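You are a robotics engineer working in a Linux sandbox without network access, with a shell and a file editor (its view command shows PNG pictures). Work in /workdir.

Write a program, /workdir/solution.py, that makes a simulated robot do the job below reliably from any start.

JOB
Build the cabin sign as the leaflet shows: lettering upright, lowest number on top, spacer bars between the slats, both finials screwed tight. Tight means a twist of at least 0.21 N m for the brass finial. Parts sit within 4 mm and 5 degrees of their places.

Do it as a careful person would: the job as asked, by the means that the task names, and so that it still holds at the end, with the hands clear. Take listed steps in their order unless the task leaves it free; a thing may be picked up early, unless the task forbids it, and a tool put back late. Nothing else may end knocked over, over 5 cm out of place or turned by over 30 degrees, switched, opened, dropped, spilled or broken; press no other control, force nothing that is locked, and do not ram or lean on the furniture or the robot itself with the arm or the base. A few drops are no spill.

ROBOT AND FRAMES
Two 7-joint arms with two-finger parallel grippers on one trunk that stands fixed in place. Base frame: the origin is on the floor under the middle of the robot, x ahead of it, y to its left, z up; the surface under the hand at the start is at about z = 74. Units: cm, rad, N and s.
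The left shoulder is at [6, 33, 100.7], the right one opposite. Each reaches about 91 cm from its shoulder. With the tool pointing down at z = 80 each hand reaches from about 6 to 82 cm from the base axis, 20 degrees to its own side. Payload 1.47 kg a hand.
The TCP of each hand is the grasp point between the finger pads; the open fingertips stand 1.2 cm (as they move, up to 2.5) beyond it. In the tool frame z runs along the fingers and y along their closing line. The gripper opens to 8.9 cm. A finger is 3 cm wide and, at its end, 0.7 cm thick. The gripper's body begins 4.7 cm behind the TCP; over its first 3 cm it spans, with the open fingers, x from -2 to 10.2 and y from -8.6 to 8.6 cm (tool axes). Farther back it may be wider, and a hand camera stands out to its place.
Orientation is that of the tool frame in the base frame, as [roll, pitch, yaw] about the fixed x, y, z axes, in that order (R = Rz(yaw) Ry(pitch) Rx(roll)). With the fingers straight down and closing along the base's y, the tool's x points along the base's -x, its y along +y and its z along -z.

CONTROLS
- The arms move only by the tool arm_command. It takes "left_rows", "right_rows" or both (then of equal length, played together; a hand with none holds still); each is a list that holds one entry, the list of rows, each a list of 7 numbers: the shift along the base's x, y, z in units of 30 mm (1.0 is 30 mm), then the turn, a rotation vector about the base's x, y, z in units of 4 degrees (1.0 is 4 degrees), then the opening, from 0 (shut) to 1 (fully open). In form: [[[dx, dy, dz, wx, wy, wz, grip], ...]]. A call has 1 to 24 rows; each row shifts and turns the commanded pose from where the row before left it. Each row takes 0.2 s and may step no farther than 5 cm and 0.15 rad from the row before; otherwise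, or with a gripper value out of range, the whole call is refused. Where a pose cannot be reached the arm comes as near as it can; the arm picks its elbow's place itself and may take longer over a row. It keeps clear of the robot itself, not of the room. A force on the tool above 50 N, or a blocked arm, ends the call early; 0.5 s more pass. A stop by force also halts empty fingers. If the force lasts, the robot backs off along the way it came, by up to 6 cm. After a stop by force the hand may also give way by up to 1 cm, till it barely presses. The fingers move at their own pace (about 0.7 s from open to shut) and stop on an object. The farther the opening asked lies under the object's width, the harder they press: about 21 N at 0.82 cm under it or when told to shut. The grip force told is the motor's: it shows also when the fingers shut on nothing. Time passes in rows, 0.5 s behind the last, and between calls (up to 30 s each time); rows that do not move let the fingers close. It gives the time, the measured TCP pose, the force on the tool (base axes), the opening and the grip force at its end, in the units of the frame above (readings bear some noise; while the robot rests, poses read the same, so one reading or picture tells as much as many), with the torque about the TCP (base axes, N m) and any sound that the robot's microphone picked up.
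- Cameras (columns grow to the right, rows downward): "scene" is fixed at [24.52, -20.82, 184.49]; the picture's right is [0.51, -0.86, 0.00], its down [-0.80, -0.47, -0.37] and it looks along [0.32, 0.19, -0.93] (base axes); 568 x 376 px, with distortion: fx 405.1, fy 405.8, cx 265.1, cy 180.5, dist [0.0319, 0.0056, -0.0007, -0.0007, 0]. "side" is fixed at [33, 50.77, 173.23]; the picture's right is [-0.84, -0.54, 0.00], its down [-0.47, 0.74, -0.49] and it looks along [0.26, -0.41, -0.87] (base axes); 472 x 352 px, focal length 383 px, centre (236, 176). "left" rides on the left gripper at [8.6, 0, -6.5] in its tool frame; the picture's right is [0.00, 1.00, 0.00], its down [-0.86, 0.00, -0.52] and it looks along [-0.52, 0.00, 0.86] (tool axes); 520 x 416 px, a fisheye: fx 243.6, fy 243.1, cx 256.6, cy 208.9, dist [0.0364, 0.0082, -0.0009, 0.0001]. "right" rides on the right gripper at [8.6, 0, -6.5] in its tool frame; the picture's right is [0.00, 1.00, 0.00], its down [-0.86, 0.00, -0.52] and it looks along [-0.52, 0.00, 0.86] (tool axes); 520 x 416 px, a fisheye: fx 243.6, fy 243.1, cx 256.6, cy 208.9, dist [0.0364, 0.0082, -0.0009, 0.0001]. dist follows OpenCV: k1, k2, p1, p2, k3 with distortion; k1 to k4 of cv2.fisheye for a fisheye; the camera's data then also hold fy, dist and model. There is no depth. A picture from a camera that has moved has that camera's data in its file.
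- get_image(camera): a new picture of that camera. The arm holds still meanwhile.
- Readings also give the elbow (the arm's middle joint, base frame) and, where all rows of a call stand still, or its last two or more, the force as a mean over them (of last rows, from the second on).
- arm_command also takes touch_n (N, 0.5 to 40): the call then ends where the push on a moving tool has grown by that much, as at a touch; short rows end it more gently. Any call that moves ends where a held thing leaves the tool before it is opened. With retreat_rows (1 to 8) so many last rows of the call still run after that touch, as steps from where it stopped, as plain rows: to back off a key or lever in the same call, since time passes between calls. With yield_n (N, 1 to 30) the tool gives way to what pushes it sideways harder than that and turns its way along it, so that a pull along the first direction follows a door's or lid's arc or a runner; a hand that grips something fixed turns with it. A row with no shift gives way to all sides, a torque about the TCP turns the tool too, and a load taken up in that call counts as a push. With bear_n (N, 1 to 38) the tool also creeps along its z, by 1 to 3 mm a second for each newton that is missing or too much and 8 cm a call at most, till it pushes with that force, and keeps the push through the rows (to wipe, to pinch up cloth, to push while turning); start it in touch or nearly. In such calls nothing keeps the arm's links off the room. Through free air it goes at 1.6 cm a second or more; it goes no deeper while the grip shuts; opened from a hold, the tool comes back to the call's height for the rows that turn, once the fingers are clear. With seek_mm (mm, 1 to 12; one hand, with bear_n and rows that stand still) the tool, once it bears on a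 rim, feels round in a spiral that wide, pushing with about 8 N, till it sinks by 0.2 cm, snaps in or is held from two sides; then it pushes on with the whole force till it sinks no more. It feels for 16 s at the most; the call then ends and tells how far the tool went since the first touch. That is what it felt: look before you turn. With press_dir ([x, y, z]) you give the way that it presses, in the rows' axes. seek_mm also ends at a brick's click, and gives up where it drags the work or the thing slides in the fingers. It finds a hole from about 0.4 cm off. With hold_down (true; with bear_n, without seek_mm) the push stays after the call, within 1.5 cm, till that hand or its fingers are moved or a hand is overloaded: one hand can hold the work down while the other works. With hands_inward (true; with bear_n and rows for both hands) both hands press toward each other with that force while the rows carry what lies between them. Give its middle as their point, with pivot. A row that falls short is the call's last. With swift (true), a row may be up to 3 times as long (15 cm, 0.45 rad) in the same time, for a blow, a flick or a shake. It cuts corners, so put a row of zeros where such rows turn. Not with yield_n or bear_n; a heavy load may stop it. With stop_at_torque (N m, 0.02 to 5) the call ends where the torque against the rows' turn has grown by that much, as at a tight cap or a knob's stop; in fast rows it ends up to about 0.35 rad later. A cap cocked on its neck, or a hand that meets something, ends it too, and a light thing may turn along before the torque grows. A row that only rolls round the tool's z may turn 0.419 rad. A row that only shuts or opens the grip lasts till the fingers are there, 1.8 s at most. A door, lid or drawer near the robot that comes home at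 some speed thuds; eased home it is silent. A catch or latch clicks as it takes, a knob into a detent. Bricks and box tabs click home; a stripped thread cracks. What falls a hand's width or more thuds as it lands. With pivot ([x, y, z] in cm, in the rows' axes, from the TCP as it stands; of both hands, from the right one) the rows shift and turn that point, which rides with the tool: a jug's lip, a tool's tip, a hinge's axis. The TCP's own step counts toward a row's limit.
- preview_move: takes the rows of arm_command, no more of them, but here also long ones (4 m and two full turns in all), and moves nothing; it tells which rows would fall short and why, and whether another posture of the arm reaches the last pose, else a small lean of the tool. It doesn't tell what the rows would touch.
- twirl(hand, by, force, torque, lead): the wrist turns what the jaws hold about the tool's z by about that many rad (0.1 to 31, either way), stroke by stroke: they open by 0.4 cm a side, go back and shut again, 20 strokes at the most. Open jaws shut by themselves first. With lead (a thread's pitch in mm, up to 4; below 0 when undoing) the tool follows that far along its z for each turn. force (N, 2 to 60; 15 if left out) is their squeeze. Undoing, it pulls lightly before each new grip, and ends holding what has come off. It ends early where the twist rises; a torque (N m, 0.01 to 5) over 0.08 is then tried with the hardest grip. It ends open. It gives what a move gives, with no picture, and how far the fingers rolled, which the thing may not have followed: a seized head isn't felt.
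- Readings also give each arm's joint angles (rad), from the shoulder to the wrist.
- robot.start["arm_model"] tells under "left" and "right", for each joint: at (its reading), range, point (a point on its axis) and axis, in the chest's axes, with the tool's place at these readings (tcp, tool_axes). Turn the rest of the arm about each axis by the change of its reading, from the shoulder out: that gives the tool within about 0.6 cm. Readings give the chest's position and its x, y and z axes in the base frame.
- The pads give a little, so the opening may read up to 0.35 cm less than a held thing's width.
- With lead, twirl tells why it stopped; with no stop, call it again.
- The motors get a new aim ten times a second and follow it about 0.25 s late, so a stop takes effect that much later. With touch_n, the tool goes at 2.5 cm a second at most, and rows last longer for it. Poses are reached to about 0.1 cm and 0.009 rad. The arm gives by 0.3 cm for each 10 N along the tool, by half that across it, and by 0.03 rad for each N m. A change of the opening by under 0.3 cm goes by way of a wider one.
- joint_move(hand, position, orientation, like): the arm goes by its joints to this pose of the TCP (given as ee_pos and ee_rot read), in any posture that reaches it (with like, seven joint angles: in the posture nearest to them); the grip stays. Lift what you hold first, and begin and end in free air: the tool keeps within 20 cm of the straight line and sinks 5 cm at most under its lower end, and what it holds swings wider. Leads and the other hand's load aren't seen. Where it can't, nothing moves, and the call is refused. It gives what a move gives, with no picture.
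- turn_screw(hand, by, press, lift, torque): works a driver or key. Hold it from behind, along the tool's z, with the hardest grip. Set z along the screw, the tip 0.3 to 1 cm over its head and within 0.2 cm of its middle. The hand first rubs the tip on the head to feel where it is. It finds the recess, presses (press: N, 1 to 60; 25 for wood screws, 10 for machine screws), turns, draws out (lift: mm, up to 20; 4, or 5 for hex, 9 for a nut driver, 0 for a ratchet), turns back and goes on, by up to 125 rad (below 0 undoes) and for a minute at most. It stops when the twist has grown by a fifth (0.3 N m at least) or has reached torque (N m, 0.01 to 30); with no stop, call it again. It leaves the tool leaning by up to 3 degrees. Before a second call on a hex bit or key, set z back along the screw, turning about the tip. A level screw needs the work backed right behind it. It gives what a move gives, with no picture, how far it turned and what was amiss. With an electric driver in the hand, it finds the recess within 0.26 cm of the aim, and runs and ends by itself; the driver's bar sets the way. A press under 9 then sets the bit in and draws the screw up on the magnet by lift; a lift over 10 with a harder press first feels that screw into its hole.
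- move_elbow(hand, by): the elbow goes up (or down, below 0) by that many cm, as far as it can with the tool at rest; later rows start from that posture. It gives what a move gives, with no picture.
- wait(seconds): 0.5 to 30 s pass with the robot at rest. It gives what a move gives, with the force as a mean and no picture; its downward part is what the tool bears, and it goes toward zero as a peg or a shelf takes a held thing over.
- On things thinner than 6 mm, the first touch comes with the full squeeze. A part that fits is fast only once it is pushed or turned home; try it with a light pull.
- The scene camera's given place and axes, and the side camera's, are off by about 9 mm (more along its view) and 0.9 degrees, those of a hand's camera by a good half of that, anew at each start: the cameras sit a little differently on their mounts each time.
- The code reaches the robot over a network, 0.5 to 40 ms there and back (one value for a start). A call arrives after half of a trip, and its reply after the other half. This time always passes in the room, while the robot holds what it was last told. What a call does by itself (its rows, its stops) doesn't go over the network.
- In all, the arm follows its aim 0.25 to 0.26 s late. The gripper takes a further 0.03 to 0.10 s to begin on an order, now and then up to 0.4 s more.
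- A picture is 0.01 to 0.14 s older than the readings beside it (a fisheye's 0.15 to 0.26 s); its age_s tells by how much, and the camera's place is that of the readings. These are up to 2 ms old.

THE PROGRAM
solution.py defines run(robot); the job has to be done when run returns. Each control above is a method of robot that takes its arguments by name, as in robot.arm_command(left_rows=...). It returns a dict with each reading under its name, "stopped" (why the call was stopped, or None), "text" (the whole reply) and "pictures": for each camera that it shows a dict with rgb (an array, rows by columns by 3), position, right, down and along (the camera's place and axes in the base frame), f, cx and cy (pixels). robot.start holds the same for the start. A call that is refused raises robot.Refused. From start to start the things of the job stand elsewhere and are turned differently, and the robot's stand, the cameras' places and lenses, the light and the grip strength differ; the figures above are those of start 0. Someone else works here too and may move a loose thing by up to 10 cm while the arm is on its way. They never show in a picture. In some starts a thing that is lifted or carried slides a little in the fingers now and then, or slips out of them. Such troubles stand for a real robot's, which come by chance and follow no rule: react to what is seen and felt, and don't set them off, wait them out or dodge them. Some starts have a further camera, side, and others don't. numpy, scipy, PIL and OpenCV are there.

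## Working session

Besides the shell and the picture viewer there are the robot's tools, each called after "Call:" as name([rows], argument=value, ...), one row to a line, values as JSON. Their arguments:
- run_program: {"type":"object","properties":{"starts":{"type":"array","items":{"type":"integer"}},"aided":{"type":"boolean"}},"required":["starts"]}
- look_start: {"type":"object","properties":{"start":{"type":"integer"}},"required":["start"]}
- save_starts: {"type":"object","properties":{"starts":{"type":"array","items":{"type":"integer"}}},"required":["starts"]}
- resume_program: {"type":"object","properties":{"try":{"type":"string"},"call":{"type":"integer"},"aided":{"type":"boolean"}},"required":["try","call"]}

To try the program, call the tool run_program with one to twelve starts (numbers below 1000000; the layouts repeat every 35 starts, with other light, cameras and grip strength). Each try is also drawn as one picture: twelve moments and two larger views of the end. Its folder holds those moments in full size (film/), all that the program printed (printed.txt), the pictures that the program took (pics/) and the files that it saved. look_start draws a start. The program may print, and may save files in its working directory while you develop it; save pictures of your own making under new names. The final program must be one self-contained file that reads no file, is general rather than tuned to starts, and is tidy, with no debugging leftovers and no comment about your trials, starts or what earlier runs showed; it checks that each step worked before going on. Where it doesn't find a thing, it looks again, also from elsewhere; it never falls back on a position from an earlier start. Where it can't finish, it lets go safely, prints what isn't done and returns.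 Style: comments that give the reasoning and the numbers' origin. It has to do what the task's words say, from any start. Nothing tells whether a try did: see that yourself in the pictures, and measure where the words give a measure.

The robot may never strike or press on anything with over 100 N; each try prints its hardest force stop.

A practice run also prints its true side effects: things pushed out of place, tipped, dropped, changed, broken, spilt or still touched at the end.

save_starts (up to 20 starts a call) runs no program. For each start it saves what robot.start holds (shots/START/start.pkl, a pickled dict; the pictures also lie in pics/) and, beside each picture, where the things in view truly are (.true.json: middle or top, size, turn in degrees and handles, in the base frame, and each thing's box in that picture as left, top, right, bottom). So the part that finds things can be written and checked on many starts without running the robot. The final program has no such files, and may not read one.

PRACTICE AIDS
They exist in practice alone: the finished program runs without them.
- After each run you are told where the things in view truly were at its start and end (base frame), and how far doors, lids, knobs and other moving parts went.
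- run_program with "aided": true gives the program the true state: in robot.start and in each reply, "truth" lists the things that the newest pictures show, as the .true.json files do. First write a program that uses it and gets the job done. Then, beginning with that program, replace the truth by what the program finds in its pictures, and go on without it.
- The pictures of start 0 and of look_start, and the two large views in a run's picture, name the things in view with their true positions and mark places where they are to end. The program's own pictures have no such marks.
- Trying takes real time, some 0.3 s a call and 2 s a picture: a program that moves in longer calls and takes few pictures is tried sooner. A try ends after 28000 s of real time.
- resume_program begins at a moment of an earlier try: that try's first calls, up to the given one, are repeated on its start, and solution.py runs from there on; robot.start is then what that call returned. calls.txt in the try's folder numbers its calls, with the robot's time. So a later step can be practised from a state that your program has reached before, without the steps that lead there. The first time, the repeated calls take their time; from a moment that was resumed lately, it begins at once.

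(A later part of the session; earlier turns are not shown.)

```bash
cd /workdir && cat src/h_find.py src/f_view.py
```

```text
# --------------------------------------------------------------------------------------
# Finding a thing from nothing: by its colour in several pictures, then by its edges.
# --------------------------------------------------------------------------------------
RANDOM = np.random.default_rng(0)
# A board is covered by what lies on it, so it is sought as all of these together.
COVERED = {"slat board": ("board", "pine", "red", "green", "blue"),
           "spacer board": ("board", "pine", "cream", "brass")}
HEAVY = ("plinth", *COVERED)  # these always lie flat on the table


class Hull:
    """Tells how likely points in space are inside something of a colour: such points have
    that colour in every picture. Pixels that show known things of the colour don't count."""

    def __init__(self, kind, views, known):
        colours = COVERED.get(kind, [SHAPES[kind].colour])
        alike = [thing for thing in known if kind in COVERED or thing.shape.colour in colours]
        self.views, self.maps = views, []
        for view in views:
            fresh = (view.free > 60) & (view.depth(view.boxes(alike, 0.3)) > 500)
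            fresh = cv2.resize(fresh.astype(np.float32), view.camera.size)
            chance = sum(view.chance[colour] for colour in colours)
            if kind in SLATS:  # with its cream lettering
                chance += view.chance["cream"] * np.minimum(4 * cv2.blur(chance, (15, 15)), 1)
            self.maps.append(np.dstack([fresh * chance, fresh]))

    def __call__(self, points):
        total = sum(sample(both, view.project(points)) for view, both in zip(self.views, self.maps))
        return (total[..., 0] / np.maximum(total[..., 1] + 0.2, 2)) ** 2

    def seeds(self, heights, allowed, radius):
        """Likely points on the rays of pixels of the colour, at these heights, but for those
        amid a patch wider than the radius."""
        points = []
        for view, both in zip(self.views, self.maps):
            rays = view.camera.rays @ view.T[:3, :3].T
            rays = rays[(cv2.resize(both[..., 0], view.free.shape[::-1]) > 0.5) & (rays[..., 2] < -0.2)]
            if len(rays):
                rays = RANDOM.choice(rays, len(heights))
                points += list(view.eye + rays * ((heights - view.eye[2]) / rays[:, 2])[:, None])
        points = np.reshape(points, (-1, 3))
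        points = points[allowed(points)]
        points = points[self(points) > 0.3]
        around = radius * np.array([heading(k * np.pi / 3) for k in range(6)])
        return points[self(points) - self(points[:, None] + around).mean(1) > 0.25]


def probes(kind):
    """For a thing lying along x: points inside it, beside it and beyond its ends."""
    length, width = np.sort(SHAPES[kind].half)[:0:-1]
    if kind in SLATS:
        width = 1.2  # between standing and lying flat
    xs = np.linspace(-1, 1, 11) * max(length - 0.5, 0.5)
    rows = np.linspace(-1, 1, 3) * (width - 0.8) if width > 1.5 else [0]
    return (np.array([(x, y, 0) for x in xs for y in rows]),
            np.array([(x, side * (width + 1.3), 0) for x in xs[1::2] for side in (-1, 1)]),
            np.array([(end * (length + 1.2), y, 0) for end in (-1, 1) for y in rows]))


def candidates(kind, hull, allowed, count):
    """The best few places for a thing, as poses with x along it: lines through pairs of
    likely points, bred for a few generations."""
    flat = kind in HEAVY
    half = np.sort(SHAPES[kind].half)
    lowest = TABLE_Z + half[0]
    seeds = hull.seeds(lowest + (0 if flat else 22) * RANDOM.random(2500) ** 3, allowed, half[1] + 3)
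    if len(seeds) < 2:
        return []
    a, b = RANDOM.choice(seeds, 80000), RANDOM.choice(seeds, 80000)
    fitting = np.flatnonzero((norm(a - b) > 0.8 * half[2]) & (norm(a - b) < 2 * half[2]))[:2500]
    lines = np.stack([(a + b) / 2, unit(a - b)], 1)[fitting]
    inside, beside, beyond = probes(kind)
    spots = np.vstack([inside, beside, beyond])
    worth = np.concatenate([np.full(len(group), share / len(group))
                            for group, share in ((inside, 1), (beside, -0.8), (beyond, -0.25))])
    for spread in (1.5, 1.2, 0.9, 0.6, 0.4, 0.25, 0.15, 0):
        middle, along = lines[:, None, 0], lines[:, None, 1]
        across = unit(np.cross(Z + 0.01 * X, along))
        score = hull(middle + spots[:, :1] * along + spots[:, 1:2] * across) @ worth
        score -= np.maximum(lowest - 0.3 - middle[:, 0, 2] + half[2] * np.abs(along[:, 0, 2]), 0)
        best = []
        while len(best) < (3 * count if spread > 0.5 else count) and score.max(initial=-1) > 0.1:
            best.append(lines[score.argmax()])
            off = lines[:, 0] - best[-1][0]
            score[(norm(np.cross(off, best[-1][1])) < half[1] + 0.7) & (norm(off) < half[2] / 2 + 2)
                  & (half[2] * norm(np.cross(lines[:, 1], best[-1][1])) < 4)] = -1
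        if not best or not spread:
            return [pose(middle, axes(np.cross(along, np.cross(Z + 0.01 * X, along)), along))
                    for middle, along in best]
        noise = RANDOM.normal(0, spread, (len(best), 30, 2, 3)) * [1, 1, 0 if flat else 0.7]
        noise[:, 0], noise[:, :, 1] = 0, noise[:, :, 1] / half[2]
        noise *= RANDOM.random((len(best), 30, 2, 1))
        lines = np.array(best)[:, None] + noise
        lines[:, 1:, 0] += lines[:, 1:, 1] * RANDOM.normal(0, spread, (len(best), 29, 1))
        lines = lines.reshape(-1, 2, 3)
        lines[:, 1] = unit(lines[:, 1])


def attitudes(kind, T):
    """The ways in which a thing may lie along a candidate's line."""
    def turned(*vectors):
        return [T @ pose(turn=rot(np.multiply(vector, DEG))) for vector in vectors]

    if kind == "post":
        return [U @ pose(end * 0.5 * X, rot(end * 90 * DEG * Y))
                for U in turned(0 * X, 30 * X, 60 * X) for end in (-1, 1)]
    if kind == "finial":
        return [pose(T[:3, 3])] + [pose(T[:3, 3], axes(heading(k * np.pi / 4), Z)) for k in range(8)]
    if kind in SLATS:
        return turned(0 * X, 90 * X, 60 * X, 120 * X)
    return turned(*{"plinth": [0 * X], "spacer": [0 * X], "rail": [0 * X, 25 * X, -25 * X, 90 * X]}
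                  .get(kind, [0 * Z, 180 * Z]))


def colouring(thing, views):
    """How well the tops of a board's pine pieces have their colour."""
    spots = carry(thing.T, [middle + half * (0, y, 1) for middle, half, _ in thing.shape.boxes[1:]
                            for y in np.linspace(-0.9, 0.9, 13)])
    return np.mean([sample(view.chance["pine"], view.project(spots)) for view in views])


def best_views(T, views, count=4):
    spots = carry(T, 6 * CORNERS)
    return sorted(views, key=lambda view: -view.sees(spots)[1].mean() / norm(view.eye - T[:3, 3]))[:count]


def footing(thing, known):
    """The gap between a thing and what is nearest to it; below 0 it has sunk in."""
    points = thing.skin(step=0.6)
    boxes = Boxes([box for other in known for box in other.boxes()])
    return min(points[:, 2].min() - TABLE_Z, boxes.distance(points).min())


def laid_level(thing, known):
    """A copy of a thing that rests level on the nearest surface that can bear it, or None."""
    R = thing.T[:3, :3]
    k = np.abs(R[2]).argmax()
    tilt = np.cross(R[:, k] * np.sign(R[2, k]), Z)
    if norm(tilt) > 0.45 or (thing.kind == "finial" and R[2, 2] < 0.7):
        return None
    copy = Thing(thing.kind, pose(thing.T[:3, 3], rot(unit(tilt) * np.arcsin(norm(tilt))) @ R))
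    copy.level, start, bottom = True, copy.T, copy.skin()[:, 2].min()
    tops = {round(T[2, 3] + np.abs(T[2, :3]) @ half, 2) for other in known
            for T, half in other.boxes() if other.level and thing.kind not in HEAVY}
    for top in sorted({TABLE_Z, *tops}, key=lambda z: abs(z - bottom)):
        copy.local = shifted(start, (top - bottom) * Z)
        if thing.kind in HEAVY or (abs(top - bottom) < 1.5 and abs(footing(copy, known)) < 0.2):
            return copy
    return None


def trial(kind, T, views, known):
    """Fits a thing from a first guess, freely and resting level. Returns the better outcome:
    its merit and the thing."""
    thing, outcomes = Thing(kind, T), []
    if kind not in HEAVY:
        fit([thing], views, known, (7, 4, 2.5))
        gap = footing(thing, known)
        # Things neither sink nor hover, and seldom lean.
        doubt = 0.08 + 0.5 * max(-0.3 - gap, 0) + 0.1 * np.clip(gap - 0.3, 0, 1)
        outcomes.append((support(thing, views, known) - doubt, thing))
    thing = laid_level(thing, known)
    if thing:
        fit([thing], views, known, (7, 4, 2.5) if kind in HEAVY else (4, 2.5))
        pine = colouring(thing, views) / 2 if kind in COVERED else 0
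        outcomes.append((support(thing, views, known) + pine, thing))
    return max(outcomes, key=operator.itemgetter(0))


def find(kind, views, known, allowed, least=0.3):
    """The best supported thing of a kind among the places allowed, or None."""
    tried = [(least, None)]
    for T in candidates(kind, Hull(kind, views, known), allowed, 4):
        tried += [trial(kind, U, best_views(T, views), known) for U in attitudes(kind, T)]
        merit, thing = max(tried, key=operator.itemgetter(0))
        if merit > 0.6:
            break
    # A fit may have caught on a wrong edge; it is shaken a few times unless it is plainly right.
    for _ in range(14):
        merit, thing = max(tried, key=operator.itemgetter(0))
        if thing is None or merit > 0.72:
            break
        half = thing.shape.half
        shake = RANDOM.normal(0, np.r_[0.4 + 0.1 * half, 1.0 / norm(half * (1 - np.eye(3)))])
        shake *= stiffness(thing) < 1e3
        tried.append(trial(kind, thing.T @ pose(shake[:3], rot(shake[3:])), best_views(thing.T, views), known))
    DEBUG.append((kind, np.round([m for m, _ in tried], 2)))
    return max(tried, key=operator.itemgetter(0))[1]


def face_samples(view, thing, points, normal, known, image):
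    """An image's values at points on one face of a thing, and for each a weight: 0 where it is
    hidden, and the more the more squarely and closely the face is seen."""
    T = view.place_of(thing)
    spots = carry(T, points + 0.05 * normal).reshape(-1, 3)
    uv, shown = view.sees(spots)
    shown &= view.boxes({thing, *known}).meet(view.eye, spots - view.eye) > 1
    facing = np.maximum(unit(view.eye - spots) @ T[:3, :3] @ normal - 0.3, 0)
    weight = shown * facing * 40 / np.maximum(norm(view.eye - spots), 20)
    return sample(image, uv).reshape(points.shape[:-1]), weight.reshape(points.shape[:-1])


def groove_signs(post, views, known):
    """For the post's four faces: how much darker the middle strip is than the two beside it
    (as a logarithm), and how well the face has been seen."""
    darker, seen = np.zeros(4), np.zeros(4)
    strips = np.array([-1.3, -1.0, -0.45, -0.15, 0.15, 0.45, 1.0, 1.3])
    points = np.array([[(POST_WIDTH / 2, y, z) for y in strips] for z in np.linspace(-8, 8, 17)])
    for view, k in itertools.product(views, range(4)):
        turn = rot(k * 90 * DEG * Z)
        light, weight = face_samples(view, post, points @ turn.T, turn[:, 0], known, view.brightness)
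        weight = weight.min(1) / len(points)
        darker[k] += weight @ (np.minimum(light[:, :2].mean(1), light[:, 6:].mean(1)) - light[:, 2:6].mean(1))
        seen[k] += weight.sum()
    return darker / (seen + 0.01), seen


def text_sense(slat, views, known):
    """Above 0 if the lettering is upright in the slat's frame, below 0 if it is upside down:
    how much lighter the face is where only the one way has ink than where only the other has."""
    def ink(x):
        return ((NUMBER_FROM < x) & (x < NUMBER_TO)) | ((NAME_FROM < x) & (x < SLATS[slat.kind][1]))

    xs = np.linspace(-9, 9, 121)
    xs = xs[ink(xs) & ~ink(-xs)]
    points = np.array([(x, -SLAT[1] / 2, z) for x in xs for z in np.linspace(-0.6, 0.9, 6)])
    lighter = seen = 0.0
    for view, side in itertools.product(views, (1, -1)):
        both = np.array([points, points * [-1, 1, 1]]) * [side, side, 1]
        light, weight = face_samples(view, slat, both, -side * Y, known, view.brightness)
        lighter += weight.min(0) @ (light[0] - light[1]) / len(points)
        seen += weight.min(0).mean()
    return lighter / (seen + 0.05)


def orient(thing, views, known):
    """Settles what an outline leaves open: a post's grooved face and a slat's upper edge.
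    Returns whether the pictures show it. Grooves measure 0.14 or more, plain faces under 0.03."""
    if thing.kind == "post":
        darker, seen = groove_signs(thing, views, known)
        evidence = (darker - 0.08) * np.minimum(seen, 0.2) + [1e-4, 0, 0, 0]
        if not thing.sure or evidence.max() > max(evidence[0], 0) + 0.008 or evidence[0] < -0.008:
            thing.local = thing.local @ pose(turn=rot(evidence.argmax() * 90 * DEG * Z))
        DEBUG.append(("groove", darker, seen))
        return evidence.max() > 0.008 or (evidence < -0.008).sum() == 3
    if thing.kind in SLATS:
        sense = text_sense(thing, views, known)
        if sense < -0.05:
            thing.local = thing.local @ pose(turn=rot(np.pi * X))
        return abs(sense) > 0.05
    return True


def track(thing, views, known):
    """Fits a thing anew from where it is believed to be. Returns whether it is there."""
    def judged(T, reaches=(), handicap=0):
        """The evidence for a pose, the pose, and the mean marks of all edges and of the ends.
        Chance edges get marks of about 0.2."""
        thing.local = T
        if reaches:
            fit([thing], views, known, reaches)
        marks, _, at_end = edge_marks(thing, views, known)
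        return ((marks - 0.2).sum() - handicap, thing.local, marks.sum() / (len(marks) + 4),
                (marks[at_end].sum() + 1) / (at_end.sum() + 2))

    before, evidence = thing.local, operator.itemgetter(0)
    best = judged(before, (4, 2.5, 1.5))
    DEBUG.append(("track", thing.kind, np.round([best[0], *best[2:]], 2)))
    if min(best[2:]) < 0.5:
        best = max(best, judged(before, (14, 9, 5, 2.5, 1.5), 3), key=evidence)
    if best[3] < 0.25 and not thing.built and thing.kind != "finial":
        # The sides of a bar fit just as well when it has been moved along its length.
        slid = max((judged(best[1] @ pose(s * thing.shape.long_axis), (4,))
                    for s in np.linspace(-10, 10, 26)), key=evidence)
        best = max(best, judged(slid[1], (2.5, 1.5), 6), key=evidence)
    DEBUG.append(("   ->", np.round([best[0], *best[2:]], 2), np.round(apart(before, best[1]), 3)))
    thing.local = best[1] if best[2] > 0.3 else before
    return best[2] > 0.3


def spot_stud(stud, views):
    """Moves a stud, by 1 cm at most, to where the pictures show a grey strip on the wood."""
    moves = np.mgrid[-1:1:26j, -1:1:26j, :1].reshape(3, -1).T
    score = -0.5 * norm(moves)
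    for view in views:
        side = 0.55 * unit(np.cross(Z, view.eye - stud.T[:3, 3]))
        for down, (aside, worth) in itertools.product((0.1, 0.6), ((0, 2), (side, -1), (-side, -1))):
            uv, shown = view.sees(stud.T[:3, 3] + moves + aside - down * Z)
            score += worth * sample(view.chance["steel"], uv) * (shown.mean() > 0.5)
    stud.local = shifted(stud.T, moves[score.argmax()])


# --------------------------------------------------------------------------------------
# The hand cameras and their pictures.
# --------------------------------------------------------------------------------------
MOUNT = pose((8.6, 0, -6.5), rot(-31.15 * DEG * Y) @ rot(90 * DEG * Z))  # as documented
# A pixel's warmth (R - B), hue (R - 2G + B) and brightness, on a logarithmic scale and less
# those of the grey table, hardly depend on the light or the camera. Each material is a mixture
# of normal distributions fitted to its pixels: share, means, deviations, correlations.
TONES = np.array([[1, 0, -1], [1, -2, 1], [1 / 3, 1 / 3, 1 / 3]], np.float32)
MATERIALS = [
    ("table", 0.03, (-0.038, -0.007, -0.192), (0.082, 0.016, 0.279), (0.56, -0.89, -0.51)),
    ("table", 0.05, (0.034, 0.003, -0.492), (0.032, 0.016, 0.212), (0.11, -0.54, 0.01)),
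    ("table", 0.93, (-0.004, -0.001, -0.005), (0.018, 0.011, 0.089), (0.07, -0.11, -0.04)),
    ("wood", 0.15, (0.465, 0.027, -0.788), (0.194, 0.034, 0.341), (-0.33, -0.62, -0.06)),
    ("wood", 0.64, (0.660, -0.011, -0.399), (0.098, 0.038, 0.133), (-0.88, -0.56, 0.46)),
    ("wood", 0.22, (0.371, 0.057, -0.155), (0.121, 0.019, 0.193), (-0.42, -0.78, 0.28)),
    ("board", 0.23, (0.273, 0.010, -0.999), (0.146, 0.036, 0.513), (-0.01, -0.82, -0.12)),
    ("board", 0.77, (0.349, 0.005, -0.694), (0.055, 0.023, 0.209), (-0.40, 0.06, -0.11)),
    ("pine", 1.00, (0.511, -0.093, -0.274), (0.090, 0.037, 0.300), (-0.75, -0.23, -0.12)),
    ("cream", 0.15, (0.204, -0.064, -0.304), (0.066, 0.034, 0.187), (-0.60, -0.58, 0.55)),
    ("cream", 0.85, (0.109, -0.036, 0.199), (0.060, 0.029, 0.110), (-0.71, 0.02, -0.15)),
    ("brass", 1.00, (1.142, -0.608, -0.798), (0.230, 0.132, 0.386), (-0.90, -0.82, 0.57)),
    ("red", 0.10, (0.896, 0.527, -1.599), (0.190, 0.192, 0.354), (0.77, 0.21, -0.10)),
    ("red", 0.90, (0.997, 0.759, -0.737), (0.257, 0.235, 0.216), (0.92, -0.82, -0.69)),
    ("green", 0.57, (0.054, -0.500, -0.973), (0.148, 0.212, 0.319), (0.63, -0.19, 0.51)),
    ("green", 0.43, (-0.218, -0.793, -0.792), (0.063, 0.114, 0.105), (0.86, 0.23, 0.44)),
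    ("blue", 0.34, (-0.370, 0.112, -0.756), (0.166, 0.057, 0.430), (-0.42, 0.20, -0.32)),
    ("blue", 0.66, (-0.830, 0.065, -0.706), (0.145, 0.057, 0.236), (0.83, 0.32, 0.56)),
    ("black", 0.32, (0.052, 0.016, -1.463), (0.109, 0.056, 0.217), (-0.51, 0.53, -0.52)),
    ("black", 0.68, (0.035, -0.013, -1.151), (0.043, 0.029, 0.216), (-0.12, -0.06, 0.38)),
]


def sample(image, uv):
    """The image's values at an array of pixel positions, 0 outside it."""
    flat = np.asarray(uv, np.float32).reshape(-1, 2)
    rows = np.resize(flat, (len(flat) // 512 + 1, 512, 2))  # remap takes no very long rows
    values = cv2.remap(image, rows, None, cv2.INTER_LINEAR)
    return values.reshape(-1, *image.shape[2:])[:len(flat)].reshape(uv.shape[:-1] + image.shape[2:])


class Camera:
    """A fisheye lens, and how far the camera really sits from its given place."""
    COARSE = 2  # pixels from one ray to the next, for maps that need no detail

    def __init__(self, picture):
        self.size = picture["rgb"].shape[1::-1]
        self.focal = np.array([picture["f"], picture["fy"]])
        self.centre = np.array([picture["cx"], picture["cy"]]) - 0.5  # pixel centres are whole
        self.dist = picture["dist"]
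        self.fix = np.eye(4)  # the error of its mount, in its own frame
        self.offset = np.eye(4)  # the error of its arm's footing, along and about the base's axes
        grid = np.dstack(np.meshgrid(*(np.arange(0.5, n, self.COARSE) for n in self.size)))
        plane, angles = (grid - self.centre) / self.focal, np.linspace(0, 1.5, 300)
        angle = np.interp(norm(plane), self.bent(angles), angles)
        self.rays = np.dstack([unit(plane) * np.sin(angle)[..., None], np.cos(angle)])
        # Beyond 60 degrees from its axis the lens shows black.
        self.lit = (angle < 1.04) & (grid > 2).all(2) & (grid < np.subtract(self.size, 3)).all(2)

    def move(self, step):
        self.fix, self.offset = self.fix @ small_move(step[:6]), self.offset @ small_move(step[6:])

    def placed(self, given):
        return pose(given[:3, 3] + self.offset[:3, 3], self.offset[:3, :3] @ given[:3, :3])

    def bent(self, angle):
        k, square = self.dist, angle * angle
        return angle * (1 + square * (k[0] + square * (k[1] + square * (k[2] + square * k[3]))))

    def pixels(self, points):
        radius = np.sqrt(points[..., 0] ** 2 + points[..., 1] ** 2) + 1e-9
        scale = self.bent(np.minimum(np.arctan2(radius, points[..., 2]), 1.5)) / radius
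        return points[..., :2] * scale[..., None] * self.focal + self.centre


class View:
    """A picture from one arm's camera, with where both hands were at that moment."""

    def __init__(self, arm, picture):
        self.camera = arm.camera
        turn = np.column_stack([picture["right"], picture["down"], picture["along"]])
        self.given = pose(picture["position"], rot(rotvec(turn)))
        self.nudge = np.eye(4)  # what is left of the camera's errors at this place
        arm.locate(self.given)
        self.tools = {hand: hand.tool for hand in (arm, arm.other)}
        self.image = cv2.GaussianBlur(picture["rgb"].astype(np.float32), (0, 0), 0.6)
        # How far each ray gets before it meets the robot. The first nine boxes of a hand are
        # all that its own camera sees of it.
        parts = [(T, half + 0.25) for T, half in arm.boxes()[:9] + arm.other.boxes()]
        depth = np.where(self.camera.lit, self.depth(Boxes(parts)), 0)
        self.free = ndimage.minimum_filter(depth, 3).astype(np.float32)
        self.brightness = np.log(self.image.mean(2) + 12)
        self.chance = self.materials()

    @property
    def T(self):
        return self.camera.placed(self.given) @ self.camera.fix @ self.nudge

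    def move(self, step):
        self.nudge = self.nudge @ small_move(step)

    @property
    def eye(self):
        return self.T[:3, 3]

    def depth(self, boxes):
        rays = self.camera.rays
        return boxes.meet(self.eye, rays.reshape(-1, 3) @ self.T[:3, :3].T).reshape(rays.shape[:2])

    def tones(self):
        """Warmth, hue and brightness of each pixel against those of the table near it."""
        tones = np.log(self.image + 12) @ TONES.T  # 12 grey levels drown the grain in the dark
        rays = self.camera.rays @ self.T[:3, :3].T
        spot = self.eye + rays * (TABLE_Z - self.eye[2]) / np.minimum(rays[..., 2:], -0.01)
        few = cv2.resize(tones, self.free.shape[::-1])
        grey = (norm(few[..., :2]) < 0.24) & (few[..., 2] > np.log(50)) & (self.free > 200)
        table = grey & (np.abs(spot[..., 0] - 62) < 30) & (np.abs(spot[..., 1]) < 56)
        chosen = next(mask for mask in (table, grey, self.camera.lit) if mask.sum() > 500)
        usual = np.median(few[chosen], 0)
        off = few - usual
        # Paper, floor and deep shadows would mislead; daylight shifts the warmth, not the hue.
        plain = table & (np.abs(off) < [0.13, 0.03, 0.7]).all(2)
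        sums = cv2.resize(np.dstack([off * plain[..., None], plain]), None, fx=1 / 4, fy=1 / 4,
                          interpolation=cv2.INTER_AREA)
        sums = cv2.GaussianBlur(sums, (0, 0), 4)
        return tones - usual - cv2.resize(sums[..., :3] / (sums[..., 3:] + 0.01), self.camera.size)

    def materials(self):
        """For each material, a map of the chance that a pixel shows it."""
        tones = self.tones()
        density = collections.defaultdict(float)
        for name, share, mean, deviation, (a, b, c) in MATERIALS:
            root = np.diag(deviation) @ np.linalg.cholesky([[1, a, b], [a, 1, c], [b, c, 1]])
            off = cv2.transform(tones, np.linalg.solve(root, np.c_[np.eye(3), np.negative(mean)]))
            square = np.minimum(np.einsum("ijk,ijk->ij", off, off), 60)
            density[name] += np.float32(share / np.linalg.det(root)) * np.exp(-square / 2)
        total = sum(density.values()) + 0.5  # the remainder: none of these
        steel = np.clip((0.55 - tones[..., 0]) / 0.45, 0, 1)  # it only has to be told from wood
        return {"steel": steel, **{name: value / total for name, value in density.items()}}

    def project(self, points):
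        return self.camera.pixels(carry(inv(self.T), points))

    def sees(self, points):
        """Where points are in the picture, and which are in it and not behind the robot."""
        uv = self.project(points)
        return uv, sample(self.free, uv / Camera.COARSE) > norm(points - self.eye)

    def place_of(self, thing):
        return self.tools[thing.holder] @ thing.local if thing.holder else thing.local

    def boxes(self, things, grown=0.0):
        return Boxes([(T, half + grown) for thing in things
                      for T, half in thing.boxes(self.place_of(thing))])
```

```bash
cd /workdir && cat src/d_arm.py src/e_cell.py; cat dev/off.py dev/o.sh; ls; ls runs 2>/dev/null | tail -10
```

```text
# --------------------------------------------------------------------------------------
# The hand's bulk, and one arm's plain moves.
# --------------------------------------------------------------------------------------
FULL_GAP = 8.9
FINGER_HALF_WIDTH = 1.5
TIP = 2.45  # fingertips beyond the TCP at openings up to 4 cm


class Trouble(Exception):
    """A step did not go as planned. Whoever catches this looks again and tries anew."""


class NoWay(Trouble):
    """No way to do a step was found. Nothing has been disturbed."""


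@functools.lru_cache(None)
def hand_boxes(gap):
    """The hand as boxes in the tool frame, the six boxes of the fingers first."""
    # The fingers ride on 5.5 cm links: tips 1.2 cm beyond the TCP when open, 2.5 at most.
    tip = np.sqrt(5.5 ** 2 - (3.55 - (FULL_GAP - gap) / 2) ** 2) - 3.0
    g, w = gap / 2, FINGER_HALF_WIDTH
    pieces = [((-w, g, tip - 1.8), (w, g + 0.75, tip)),
              ((-w, g, tip - 4.2), (w, g + 1.35, tip - 1.8)),
              ((-w, g, tip - 5.8), (w, g + 2.1, tip - 4.2)),
              ((-1.3, g + 0.5, tip - 9.8), (1.3, g + 4.3, tip - 5.8))]
    boxes = [box_between(np.multiply(a, (1, side, 1)), np.multiply(b, (1, side, 1)))
             for a, b in pieces for side in (1, -1)]
    camera = rot(-31 * DEG * Y)
    return boxes + [box_between((-2.4, -5.2, -7.0), (2.4, 5.2, -4.7)),
                    box_between((-3.2, -5.2, -10.0), (3.2, 5.2, -7.0)),
                    box_between((-3.8, -5.6, -19.0), (3.8, 5.6, -10.0)),
                    (pose((9.4, 0, -7.9), camera), np.array([1.6, 1.8, 1.5])),
                    (pose((5.8, 0, -10.6), camera), np.array([2.8, 0.7, 0.6]))]


@functools.lru_cache(None)
def hand_skin(gap):
    """Points on the hand, and the room that each needs: little for fingers, which work
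    close to things, more for the body, whose points lie farther apart."""
    groups = [skin(box, 1.0 if k < 6 else 2.2) for k, box in enumerate(hand_boxes(gap))]
    needs = [np.full(len(group), 0.0 if k < 6 else 0.5) for k, group in enumerate(groups)]
    return np.vstack(groups), np.concatenate(needs)


def tenth(value):
    return round(float(value), 1)


class Arm:
    # Radii that hold upper arm, the forearm's two stretches, wrist and flange, with their
    # joints' housings.
    LINK_RADII = np.array([8.5, 8.0, 7.0, 6.5, 5.0])

    def __init__(self, robot, side):
        self.robot, self.side = robot, side
        start = robot.start
        chest = pose(start["chest position"], rot(rotvec(np.array(start["chest axes"]).T)))
        self.chain = Chain(start["arm_model"][side], chest)
        self.bias = np.zeros(3)  # from the pose readings to where the hand camera puts the tool
        self.sightings = []
        self.read(start)
        self.aim = self.tool.copy()  # the commanded pose, from which rows count
        self.grip = 1.0
        self.held = None
        self.camera = Camera(start["pictures"][side])
        self.settled = True
        self.other = None

    def read(self, reply):
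        def value(name):
            return np.array(reply[f"{self.side}_{name}"], float)

        turn = Rotation.from_euler("xyz", value("ee_rot")).as_matrix()
        self.tool = pose(value("ee_pos") + self.bias, turn)
        self.q, self.gap = value("joint angles"), float(value("finger_gap"))
        self.force = value("mean force" if f"{self.side}_mean force" in reply else "contact_force")
        self.moment = value("moment")

    def locate(self, given):
        """Takes the tool's pose from the camera's, since things are measured against that.
        It differs from the plain reading by a constant in the tool's axes, where the mount is
        not as documented, and by one in the base's. Least squares tells the two apart."""
        tool, R = given @ inv(MOUNT), self.tool[:3, :3]
        self.sightings.append(np.c_[R, np.eye(3), tool[:3, 3] - self.tool[:3, 3] + self.bias,
                                    rotvec(tool[:3, :3] @ R.T)])
        rows = np.vstack([*self.sightings, 0.2 * np.eye(3, 8, 3)])
        mount = small_move(np.linalg.lstsq(rows[:, :6], rows[:, 6:], rcond=None)[0][:3].T.ravel())
        tool = self.camera.placed(given) @ inv(mount @ MOUNT)
        change = tool[:3, 3] - self.tool[:3, 3]
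        self.bias, self.aim, self.tool = self.bias + change, shifted(self.aim, change), tool

    def call(self, control, **arguments):
        reply = getattr(self.robot, control)(**arguments)
        self.read(reply)
        self.settled = control == "wait"
        return reply

    def skeleton(self, q):
        """For N postures: the tool poses and the six points that the links run between."""
        T, points, ways = self.chain.forward(q)
        elbow, wrist = points[:, 3], points[:, 4]
        bend = wrist + ways[:, 4] * ((elbow - wrist) * ways[:, 4]).sum(1)[:, None] * 0.7
        top, flange = (T[:, :3, 3] - back * T[:, :3, 2] for back in (25.0, 20.0))
        return T, np.stack([points[:, 0], elbow, bend, wrist, top, flange], 1)

    def boxes(self, q=None, gap=None):
        """Hand and links as boxes in the base frame, now or in another posture."""
        T, bones = self.skeleton(self.q if q is None else q)
        tool = self.tool if q is None else T[0]
        hand = hand_boxes(tenth(self.gap if gap is None else gap))
        boxes = [(tool @ B, half) for B, half in hand]
        for a, b, r in zip(bones[0], bones[0, 1:], 0.9 * self.LINK_RADII):
            frame = axes(b - a, np.cross(b - a, Z) + 0.01 * tool[:3, 0])
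            boxes.append((pose((a + b) / 2, frame), np.array([r, r, norm(b - a) / 2 + 0.7 * r])))
        return boxes

    def clearance(self, postures, obstacles, gap, load=None):
        """The least room around hand, load (points in the tool frame) and links, per posture."""
        points, needs = hand_skin(tenth(gap))
        if load is not None:
            points, needs = np.vstack([points, load]), np.r_[needs, np.zeros(len(load))]
        share = np.linspace(0.2, 1, 5)[:, None, None]
        needs = np.r_[needs, np.tile(self.LINK_RADII, 5)]
        room = []
        for T, bones in zip(*self.skeleton(postures)):
            links = (bones[:-1] + share * (bones[1:] - bones[:-1])).reshape(-1, 3)
            room.append((obstacles.distance(np.vstack([carry(T, points), links])) - needs).min())
        return np.array(room)

    def rows(self, steps, **options):
        """Plays steps of (shift, rotation vector), 24 to a call. Returns why it stopped."""
        rows = [[*map(float, shift / 3), *map(float, turn / (4 * DEG)), float(self.grip)]
                for shift, turn in steps]
        for first in range(0, len(rows), 24):
            reply = self.call("arm_command", **{f"{self.side}_rows": [rows[first:first + 24]]},
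                              **options)
            if reply["stopped"]:
                self.aim = self.tool.copy()
                self.feel_hold()
                return reply["stopped"]
        return None

    def line(self, goal, pace=3.0, rest=0, **options):
        """A straight move, pace cm to a row, then so many rows at rest. Returns why it
        stopped early, if it did."""
        shift, turn = goal[:3, 3] - self.aim[:3, 3], rotvec(goal[:3, :3] @ self.aim[:3, :3].T)
        count = int(np.ceil(max(norm(shift) / pace, norm(turn) / 0.13, 0.1)))
        still = (np.zeros(3), np.zeros(3))
        stopped = self.rows([(shift / count, turn / count)] * count + [still] * rest, **options)
        if not stopped:
            self.aim, self.settled = goal.copy(), rest >= 2
        elif "touch_n" in options:
            # After a touch the commanded pose stays on the line, level with the tool.
            way = unit(shift)
            self.aim = shifted(goal, way * np.dot(self.tool[:3, 3] - goal[:3, 3], way))
        return stopped

    def glide(self, goal, pace=3.0, rest=0):
        """A straight move through free air, which has to arrive."""
        stopped = self.line(goal, pace, rest)
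        distance, angle = apart(self.tool, goal)
        if stopped or distance > 0.8 or angle > 0.05:
            self.aim = self.tool.copy()
            raise Trouble(stopped or f"the {self.side} hand fell short of a pose")

    def correct(self, goal):
        """A small move in free air that counts from the measured pose, which takes out the
        millimetre or so by which the arm misses its aim."""
        self.aim = self.tool.copy()
        self.glide(goal, pace=1.0, rest=2)

    def roll(self, angle, step, **options):
        """Turns about the tool's z, clockwise as seen from the wrist. Returns why it stopped."""
        count = int(np.ceil(abs(angle) / step))
        stopped = self.rows([(np.zeros(3), self.aim[:3, 2] * angle / count)] * count, **options)
        self.aim = self.tool.copy()
        return stopped

    def weigh(self):
        """The downward force on the tool, to about 0.2 N."""
        self.call("wait", seconds=1.0)
        return -self.force[2]

    def feel_hold(self):
        if self.held and self.gap < 0.5:  # the thinnest part keeps the fingers 0.85 cm apart
            raise Trouble(f"the {self.held} has slipped out of the fingers")

    def swing(self, q, goal):
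        """Goes by the joints to the posture q, in which the tool has the pose goal. Returns
        whether the robot accepted that."""
        angles = Rotation.from_matrix(goal[:3, :3]).as_euler("xyz")
        try:
            reply = self.call("joint_move", hand=self.side, like=q.tolist(),
                              position=(goal[:3, 3] - self.bias).tolist(), orientation=angles.tolist())
        except self.robot.Refused:
            return False
        self.aim = self.tool.copy() if reply["stopped"] else goal.copy()
        self.feel_hold()
        if reply["stopped"]:
            raise Trouble(reply["stopped"])
        return True

    def fingers(self, gap):
        """Opens to this gap, or grips with full force at 0."""
        if abs(gap / FULL_GAP - self.grip) > 0.005:
            self.grip = float(np.clip(gap / FULL_GAP, 0, 1))
            self.line(self.aim)

    def settle(self):
        """Pictures are up to 0.26 s old, and the arm creeps on that long after a move."""
        if not self.settled:
            self.call("wait", seconds=0.5)

    def load(self):
        return self.held.skin(self.held.local) if self.held else None


# --------------------------------------------------------------------------------------
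# The work cell: what stands where, and how an arm gets about without touching it.
# --------------------------------------------------------------------------------------
# The bench's furniture in cm from the point midway between the two boards, a few cm larger
# than it measures, since the boards lie up to 2 cm off their usual spots.
TABLE_FRONT, TABLE_BACK, TABLE_HALF_WIDTH = -20.0, 58.0, 59.0
FURNITURE = [((TABLE_FRONT - 4, -63, TABLE_Z - 6), (62, 63, TABLE_Z)),  # table top
             ((31, -46, 104), (62, 14, 140)),  # wall shelf with its brackets and basket
             ((27, -75, 148), (62, 45, 190)),  # upper shelf
             ((57, -90, 60), (70, 90, 190)),  # wall
             ((-90, -100, 40), (12, -60, 190))]  # rack
# The plate that both arms stand on, and the pole between them, in the base frame.
ROBOT_BODY = [((-20, -48, 60), (15, 48, 76)), ((-12, -5, 74), (2, 5, 190))]


def pointing_down(point, yaw=0.0):
    return pose(point, axes(-Z, heading(yaw)))


class Cell:
    def __init__(self, robot):
        self.robot = robot
        self.left, self.right = self.arms = [Arm(robot, "left"), Arm(robot, "right")]
        self.left.other, self.right.other = self.right, self.left
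        self.things = []
        self.middle = None
        # Until the bench has been seen, keep above anything that may stand on it.
        self.room = [box_between(*ends) for ends in ROBOT_BODY]
        self.unseen = [box_between((18, -70, 60), (110, 75, TABLE_Z + 22.6))]

    def furnish(self, slat_board, spacer_board):
        """Places the furniture and the leaflet, once the boards' poses are known."""
        self.middle = (slat_board[:3, 3] + spacer_board[:3, 3]) / 2 * [1, 1, 0]
        del self.room[len(ROBOT_BODY):]
        self.room += [box_between(self.middle + low, self.middle + high) for low, high in FURNITURE]
        # The leaflet, 42 cm wide and 30 cm long, leans back by 29 degrees from a line 19 to
        # 22 cm behind the spacer board's middle.
        foot = pose(spacer_board[:3, 3] * [1, 1, 0] + [18.0, 0, TABLE_Z], rot(29 * DEG * Y))
        self.room.append((foot @ pose((4, 0, 14)), np.array([4, 24.5, 17.5])))

    def named(self, kind, built=None):
        return [thing for thing in self.things if thing.kind == kind and built in (None, thing.built)]

    @property
    def plinth(self):
        return self.named("plinth")[0]

    @property
    def front(self):
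        return self.middle[0] + TABLE_FRONT

    @property
    def loose(self):
        """The parts that lie about."""
        return [thing for thing in self.things
                if thing.kind not in HEAVY and not thing.built and not thing.holder]

    def sign_box(self, half_width):
        """The room above the plinth that the sign takes."""
        half = np.array([SPAN + POST_WIDTH / 2, half_width, (POST_HEIGHT + STUD_LENGTH) / 2])
        return self.plinth.T @ pose((PLINTH[2] / 2 + half[2]) * Z), half

    def besides(self, thing):
        return [other for other in self.things if other is not thing]

    def obstacles(self, without=(), extra=()):
        """Everything but the arms, the things in the hands and those named."""
        skip = [*without, self.left.held, self.right.held]
        boxes = [box for thing in self.things if thing not in skip for box in thing.boxes()]
        return Boxes(self.room + self.unseen + boxes + list(extra))

    @staticmethod
    def bulk(arm):
        return arm.boxes() + (arm.held.boxes() if arm.held else [])

    @staticmethod
    def way_is_free(arm, a, b, obstacles):
        """Checks the straight way in joint space. It has to keep 2 cm off things, less only
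        near an end that is closer than that itself."""
        # No joint moves any point of hand or load faster than these radii.
        travel = np.abs(b - a) @ [70, 70, 35, 55, 35, 40, 17]
        postures = np.linspace(a, b, int(travel / 4) + 3)
        load = arm.load()
        first, last = arm.clearance(postures[[0, -1]], obstacles, arm.gap, load)
        gone = np.linspace(0, travel, len(postures))
        needed = np.minimum(2.0, np.minimum(first + 0.04 * gone, last + 0.04 * gone[::-1]) - 0.3)
        order = sorted(range(1, len(postures) - 1), key=lambda k: (k % 8 != 4, k % 2))
        return all(arm.clearance(postures[k], obstacles, arm.gap, load)[0] >= needed[k]
                   for k in order)

    def route(self, arm, goal, obstacles):
        """Postures that lead to the posture goal: the shortest free path over a few raised
        and drawn-in versions of its ends (Dijkstra, checking edges only when they are due)."""
        nodes = [arm.q, goal]
        for q in (arm.q, goal, (arm.q + goal) / 2):
            T = arm.chain.forward(q)[0][0]
            inward = unit((arm.chain.shoulder + 30 * X - T[:3, 3]) * [1, 1, 0])
            moves = [up * Z + back * inward
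                     for up, back in ((7, 0), (15, 0), (26, 0), (8, 8), (18, 10), (28, 16), (5, 20))]
            raised, good = arm.chain.solve([shifted(T, move) for move in moves], q)
            nodes += list(raised[good & (arm.chain.room(raised) > 0.03)])
            nodes.append(np.array([wrap(q[0] + q[2]) / 2, -0.5, 0, 1.9, 0, 1.7, q[6]]))
        roomy = arm.clearance(np.array(nodes), obstacles, arm.gap, arm.load()) > 2.0
        roomy[:2] = True
        # A load is kept over the table if that can be done.
        overboard = arm.chain.forward(nodes)[0][:, 0, 3] < (self.front + 8 if arm.held else -99)
        queue, done = [(0.0, [0])], set()
        while queue:
            cost, path = heapq.heappop(queue)
            here = path[-1]
            if here in done or (here and not self.way_is_free(arm, nodes[path[-2]], nodes[here],
                                                               obstacles)):
                continue
            if here == 1:
                return [nodes[k] for k in path[1:]]
            done.add(here)
            for k in np.flatnonzero(roomy):
                step = 1 + norm(nodes[k] - nodes[here]) + 5 * overboard[k]
                heapq.heappush(queue, (cost + step, path + [k]))
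        return None

    def travel(self, arm, goal, q, sweep=()):
        """Takes the tool to the pose goal in the posture q. The other arm is parked first if
        it is in the way of that, or of the postures in sweep that are to follow."""
        other = Boxes(self.bulk(arm.other))
        crowded = arm.clearance(np.array([q, *sweep]), other, arm.gap, arm.load()).min() < 1.5
        path = None if crowded else self.route(arm, q, self.obstacles(extra=self.bulk(arm.other)))
        if path is None and not arm.other.held:
            self.park(arm.other)
            path = self.route(arm, q, self.obstacles(extra=self.bulk(arm.other)))
        if path is None:
            raise NoWay(f"no free way for the {arm.side} arm")
        self.follow(arm, path, goal)

    @staticmethod
    def follow(arm, path, goal):
        """joint_move refuses ways that stray 20 cm from the straight line or sag 5 cm, so
        legs that come near that are halved, and so are long legs that it refuses anyway."""
        path = list(path)
        while path:
            tools = arm.chain.forward(np.linspace(arm.q, path[0], 9))[0]
            points = tools[:, :3, 3]
            strays = norm(points - np.linspace(points[0], points[-1], 9)).max()
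            sags = min(points[0, 2], points[-1, 2]) - points[:, 2].min()
            if strays < 14 and sags < 3 and arm.swing(path[0], tools[-1] if path[1:] else goal):
                path.pop(0)
            elif norm(path[0] - arm.q) > 0.3:
                path.insert(0, (arm.q + path[0]) / 2)
            else:
                raise NoWay(f"the {arm.side} arm cannot go the way that was planned")

    def park(self, arm):
        """Draws a hand back to its own side, high above the table."""
        obstacles = self.obstacles(extra=self.bulk(arm.other))
        side = np.sign(arm.chain.shoulder[1])
        for x, y in ((30, 48), (30, 42), (28, 36), (26, 31)):
            goal = pointing_down((x, side * y, 114))
            q = arm.chain.solve(goal)[0][0]
            if arm.clearance(q, obstacles, FULL_GAP, arm.load())[0] > 3:
                if apart(arm.tool, goal)[0] < 1:
                    return
                path = self.route(arm, q, obstacles)
                if path:
                    return self.follow(arm, path, goal)
        raise NoWay(f"the {arm.side} arm cannot draw back")

# offline helpers: rebuild Views from a log
import sys,glob,time,pickle; sys.path.insert(0,'/workdir/dev')
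for f in sorted(glob.glob('/workdir/src/*.py')): exec(compile(open(f).read(),f,'exec'))
from logs import *; from mont import *
from PIL import Image
np.set_printoptions(precision=2,suppress=True,linewidth=200)
DEBUG=[]
import os
if os.path.exists('/workdir/tmp/a.png'): os.remove('/workdir/tmp/a.png')
KIND={'sign plinth':'plinth','top rail':'rail','spacer bar':'spacer','brass finial':'finial','slat board':'slat board','spacer board':'spacer board','grooved post':'post'}
def kind_of(t): return KIND.get(t['name'],t['name'].split()[0] if 'name slat' in t['name'] else None)
def replay(run,s=None,only=None):
    L=load(run,s)
    class R: start=L[0][2]
    cell=Cell(R); views=[]; truth={}; n=0
    for name,kw,d,t in L:
        if name=='note' or 'refused' in d: continue
        for th in d.get('truth',[]): truth[(th['name'],tuple(th['centre']))]=th
        if name=='get_image':
            if kw['camera'] in('left','right'):
                if only is None or n in only: views.append(View(getattr(cell,kw['camera']),d['pictures'][kw['camera']]))
                n+=1
        else:
            for a in cell.arms: a.read(d)
    return cell,views,[t for t in truth.values() if kind_of(t)]
def centre(th):
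    return carry(th.T,[0,0,{'finial':2.1-BALL_HEIGHT,'slat board':1.1,'spacer board':.4}.get(th.kind,0)])
def overlay(v,things,sc=2,classes=False):
    im=v.image.clip(0,255).astype(np.uint8)
    if classes:
        cols=dict(table=(120,120,120),wood=(255,120,0),board=(110,50,20),pine=(255,220,120),cream=(255,255,255),brass=(255,255,0),red=(255,0,0),green=(0,255,0),blue=(60,60,255),black=(160,0,160))
        im=sum(v.chance[k][...,None]*np.array(c) for k,c in cols.items()).astype(np.uint8)
    m=cv2.resize(v.free,v.camera.size)<60; im[m]=im[m]*.7+np.array([0,40,60])
    im=cv2.resize(im,None,fx=sc,fy=sc,interpolation=cv2.INTER_CUBIC)
    for t in things:
        tr=Trace(v,t,[o for o in things if o is not t])
        for u,r in zip(tr.uv,tr.rim): cv2.circle(im,tuple(np.round(((u+.5)*sc-.5)*16).astype(int).tolist()),12,(0,255,0) if r else (0,255,255),-1,cv2.LINE_AA,4)
    return Image.fromarray(im)
def snap(run,s,calls,state_at=None):
    """cell as believed at picture call state_at (default: first of calls), and Views of those picture calls"""
    L=load(run,s)
    class R: start=L[0][2]
    cell=Builder(R); views=[]; n=0; truth={}
    notes={d[0]:d for name,kw,d,t in L if name=='note' and kw['tag']=='look'}
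    calls=[max(k for k in notes if k<=c) for c in calls]
    _,things,fixes,bias=notes[max(k for k in notes if k<=state_at) if state_at else min(calls)]
    for a,f,b in zip(cell.arms,fixes,bias): a.camera.fix,a.camera.offset,a.sightings=(f[0],f[1],list(f[2])) if len(f)==3 else (np.array(f),np.eye(4),[]); a.bias=np.array(b)
    for name,kw,d,t in L[1:]:
        if name=='note':
            if kw['tag']=='state': n=d[1]
            continue
        if 'refused' in d: continue
        n+=1
        if n>max(calls): break
        if name=='get_image':
            if n in calls:
                views.append(View(getattr(cell,kw['camera']),d['pictures'][kw['camera']])); views[-1].n=n; views[-1].truth=d.get('truth')
        else:
            for a in cell.arms: a.read(d)
    for kind,T,h,level,sure,built in things:
        t=Thing(kind,np.array(T)); t.level,t.sure,t.built=level,sure,built
        if h: t.holder=getattr(cell,h); t.holder.held=t
        cell.things.append(t)
    if things: cell.furnish(cell.named('slat board')[0].T,cell.named('spacer board')[0].T); cell.unseen=[]
    return cell,views
#!/bin/bash
# o.sh RUN START [from-call] [d]
f=/workdir/runs/$(printf %03d $1)_start$2/out.txt
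awk -v a=${3:-0} -v b=${4:-99999} '/^\[/{n=substr($1,2)+0} n>=a&&n<=b' $f | if [ -n "$5" ]; then cat; else grep -v ' dbg '; fi | grep -v '^  ' | sed 's/ [0-9]*s\]/]/; s/  */ /g' | cut -c1-170
dev
pics
runs
shots
solution.py
src
start0
tmp
015_start34
016_start34
017_start35
017_start38
017_start42
017_start48
017_start51
017_start71
908_start1
908_start31
```

```bash
cd /workdir && for s in 35 48 71 42 51 38; do echo "== $s"; dev/o.sh 17 $s | grep -E "built |seat |not seen" | head -14; done
```

```text
== 35
[193] seat [ 1.6 0.5 -0.6] [ 0.12 -0.17 -0.01] [-0.01 -0.05 0.14]
[198] built True [-0.06 0.02 0.05] [ 0.05 -0.01 0.02]
[263] seat [ 0.2 -0.8 0. ] [-0.11 0.03 -0.02] [ 0.07 -0. 0.12]
[268] built True [ 0.02 0.03 -0.05] [-0.01 0.03 0.14]
[300] seat [-0.6 0.5 0.5] [-0.01 0.01 -0.04] [0.09 0.06 0.01]
[305] built False [ 0.13 -0.01 -0.11] [-5.9 0.1 0.23]
[305] the slat 18 is not seen to sit in its place
== 48
[699] seat [-0.1 0.2 0.4] [ 0.01 -0.03 0.05] [0.03 0.08 0.14]
[704] built True [0.09 0.01 0.04] [-0.12 -0.09 0.07]
[769] seat [0.2 0.5 1.2] [ 0.01 -0.01 0. ] [-0.09 -0.02 0.14]
[774] built True [-0.1 -0.1 0.01] [0.03 0.04 0.05]
[826] seat [-0.3 0.1 -0.3] [ 0.04 -0.04 0.06] [-0.02 0.04 0.03]
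[831] built False [ 0. -0.15 -0.27] [ 7.26 -0.3 -0.01]
[831] the slat 18 is not seen to sit in its place
[1066] seat [ 0.1 -0.1 0. ] [ 0.05 -0.07 0.01] [-0.16 -0.06 0.04]
[1071] built False [ 0.04 -0.16 -0.25] [ 7.35 -0.27 0.04]
[1071] the slat 18 is not seen to sit in its place
== 71
[86] seat [-0.7 -0.7 0.1] [-0.03 -0.06 -0.01] [-0.01 0.09 0.07]
[91] built True [0.02 0.03 0.03] [ 0.02 0.04 -0.31]
[144] seat [-0.6 -0.4 -0.3] [ 0.02 0.15 -0.01] [0.07 0.01 0.1 ]
[149] built True [ 0.05 -0.02 -0.02] [ 0.1 0.04 -0.08]
[179] seat [ 0.4 -0.8 0. ] [ 0.03 0.11 -0.01] [-0.04 0.01 0.05]
[184] built False [-0.13 -0.25 -0.19] [-10.26 0.36 0.14]
[184] the slat 18 is not seen to sit in its place
[295] seat [ 0.2 -0.7 0.4] [0.05 0.07 0. ] [0.12 0.04 0.14]
[300] built False [-0.14 -0.23 -0.13] [-11.09 0.35 -0.06]
[300] the slat 18 is not seen to sit in its place
[343] seat [0.4 0.5 0.8] [ 0. -0.04 0. ] [-0.03 0.1 0.1 ]
[348] built True [ 0.02 0.03 -0.06] [-3.24 0.24 -0.03]
[378] seat [0.6 0.6 0.8] [0.07 0.08 0. ] [ 0.06 -0.05 0.05]
[383] built True [-0.06 -0.15 -0.07] [ 4.35 -0.13 0. ]
== 42
[94] seat [ 0.4 0.4 -0.2] [0.05 0.04 0. ] [ 0.02 -0.08 0.09]
[99] built True [ 0.04 -0.09 0.05] [-0.08 0.01 0.19]
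[198] seat [1.5 0. 1.5] [0.02 0.01 0. ] [0.03 0.01 0.15]
[203] built True [0.06 0. 0.02] [ 0.04 0.01 -0.15]
[235] seat [ 0.1 -0.4 0. ] [-0.08 0.04 0.04] [-0.01 -0.02 0.03]
[240] built False [ 0.38 0.04 -0.08] [12.59 -0.51 0.03]
[240] the slat 18 is not seen to sit in its place
== 51
[327] seat [ 0. -0.6 -0.3] [-0.01 -0.01 -0.02] [0.07 0.08 0.08]
[332] built True [-0.04 0.03 -0.16] [-0.1 -0.03 -0.06]
[370] seat [-0.3 0. 0.1] [-0.06 -0.02 -0.03] [0.02 0.03 0.15]
[375] built True [0.04 0.02 0.11] [ 0.03 -0.05 -0.35]
[404] seat [-1.8 0. 0.4] [-0.13 -0.15 -0.12] [-0.15 -0.02 0.25]
[409] built False [-0.1 -0.12 -0.25] [ 7.41 -0.36 0.06]
[409] the slat 18 is not seen to sit in its place
[451] seat [0.6 1. 0.6] [0.1 0.13 0.08] [ 0.02 -0.08 0.06]
[456] built True [-0.01 0.03 -0.09] [ 1.45 -0.23 -0.09]
[485] seat [0.5 0.7 1.6] [ 0.05 -0.01 0.07] [-0. 0.06 0.03]
[490] built True [-0.07 -0.08 -0.13] [-4.58 0.36 -0. ]
[526] seat [-0.7 -0.5 2.9] [0.13 0.15 0.15] [-0.01 -0.04 0.05]
[531] built True [ 0.01 0.03 -0.06] [ 0.57 -0.22 0.03]
[559] seat [-1. -0.9 0.6] [-0.07 -0.05 -0.01] [-0.07 -0.02 -0.01]
== 38
[90] seat [-0.4 -0.3 -0.3] [0.01 0.1 0. ] [0.03 0.06 0.05]
[95] built True [-0.01 0.03 0.06] [ 0.06 0.1 -0.01]
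[143] seat [ 0.5 1. -0.6] [0.02 0.06 0.03] [-0.01 0.01 0.16]
[148] built True [-0.02 0.04 0.01] [-0.04 0.06 -0.21]
[178] seat [-1.1 0.1 -1.3] [ 0.08 0.05 -0.24] [-0.08 0.07 0.09]
[183] built False [ 0.33 -0.11 -0.14] [ 9.53 -0.14 0.26]
[183] the slat 18 is not seen to sit in its place
```

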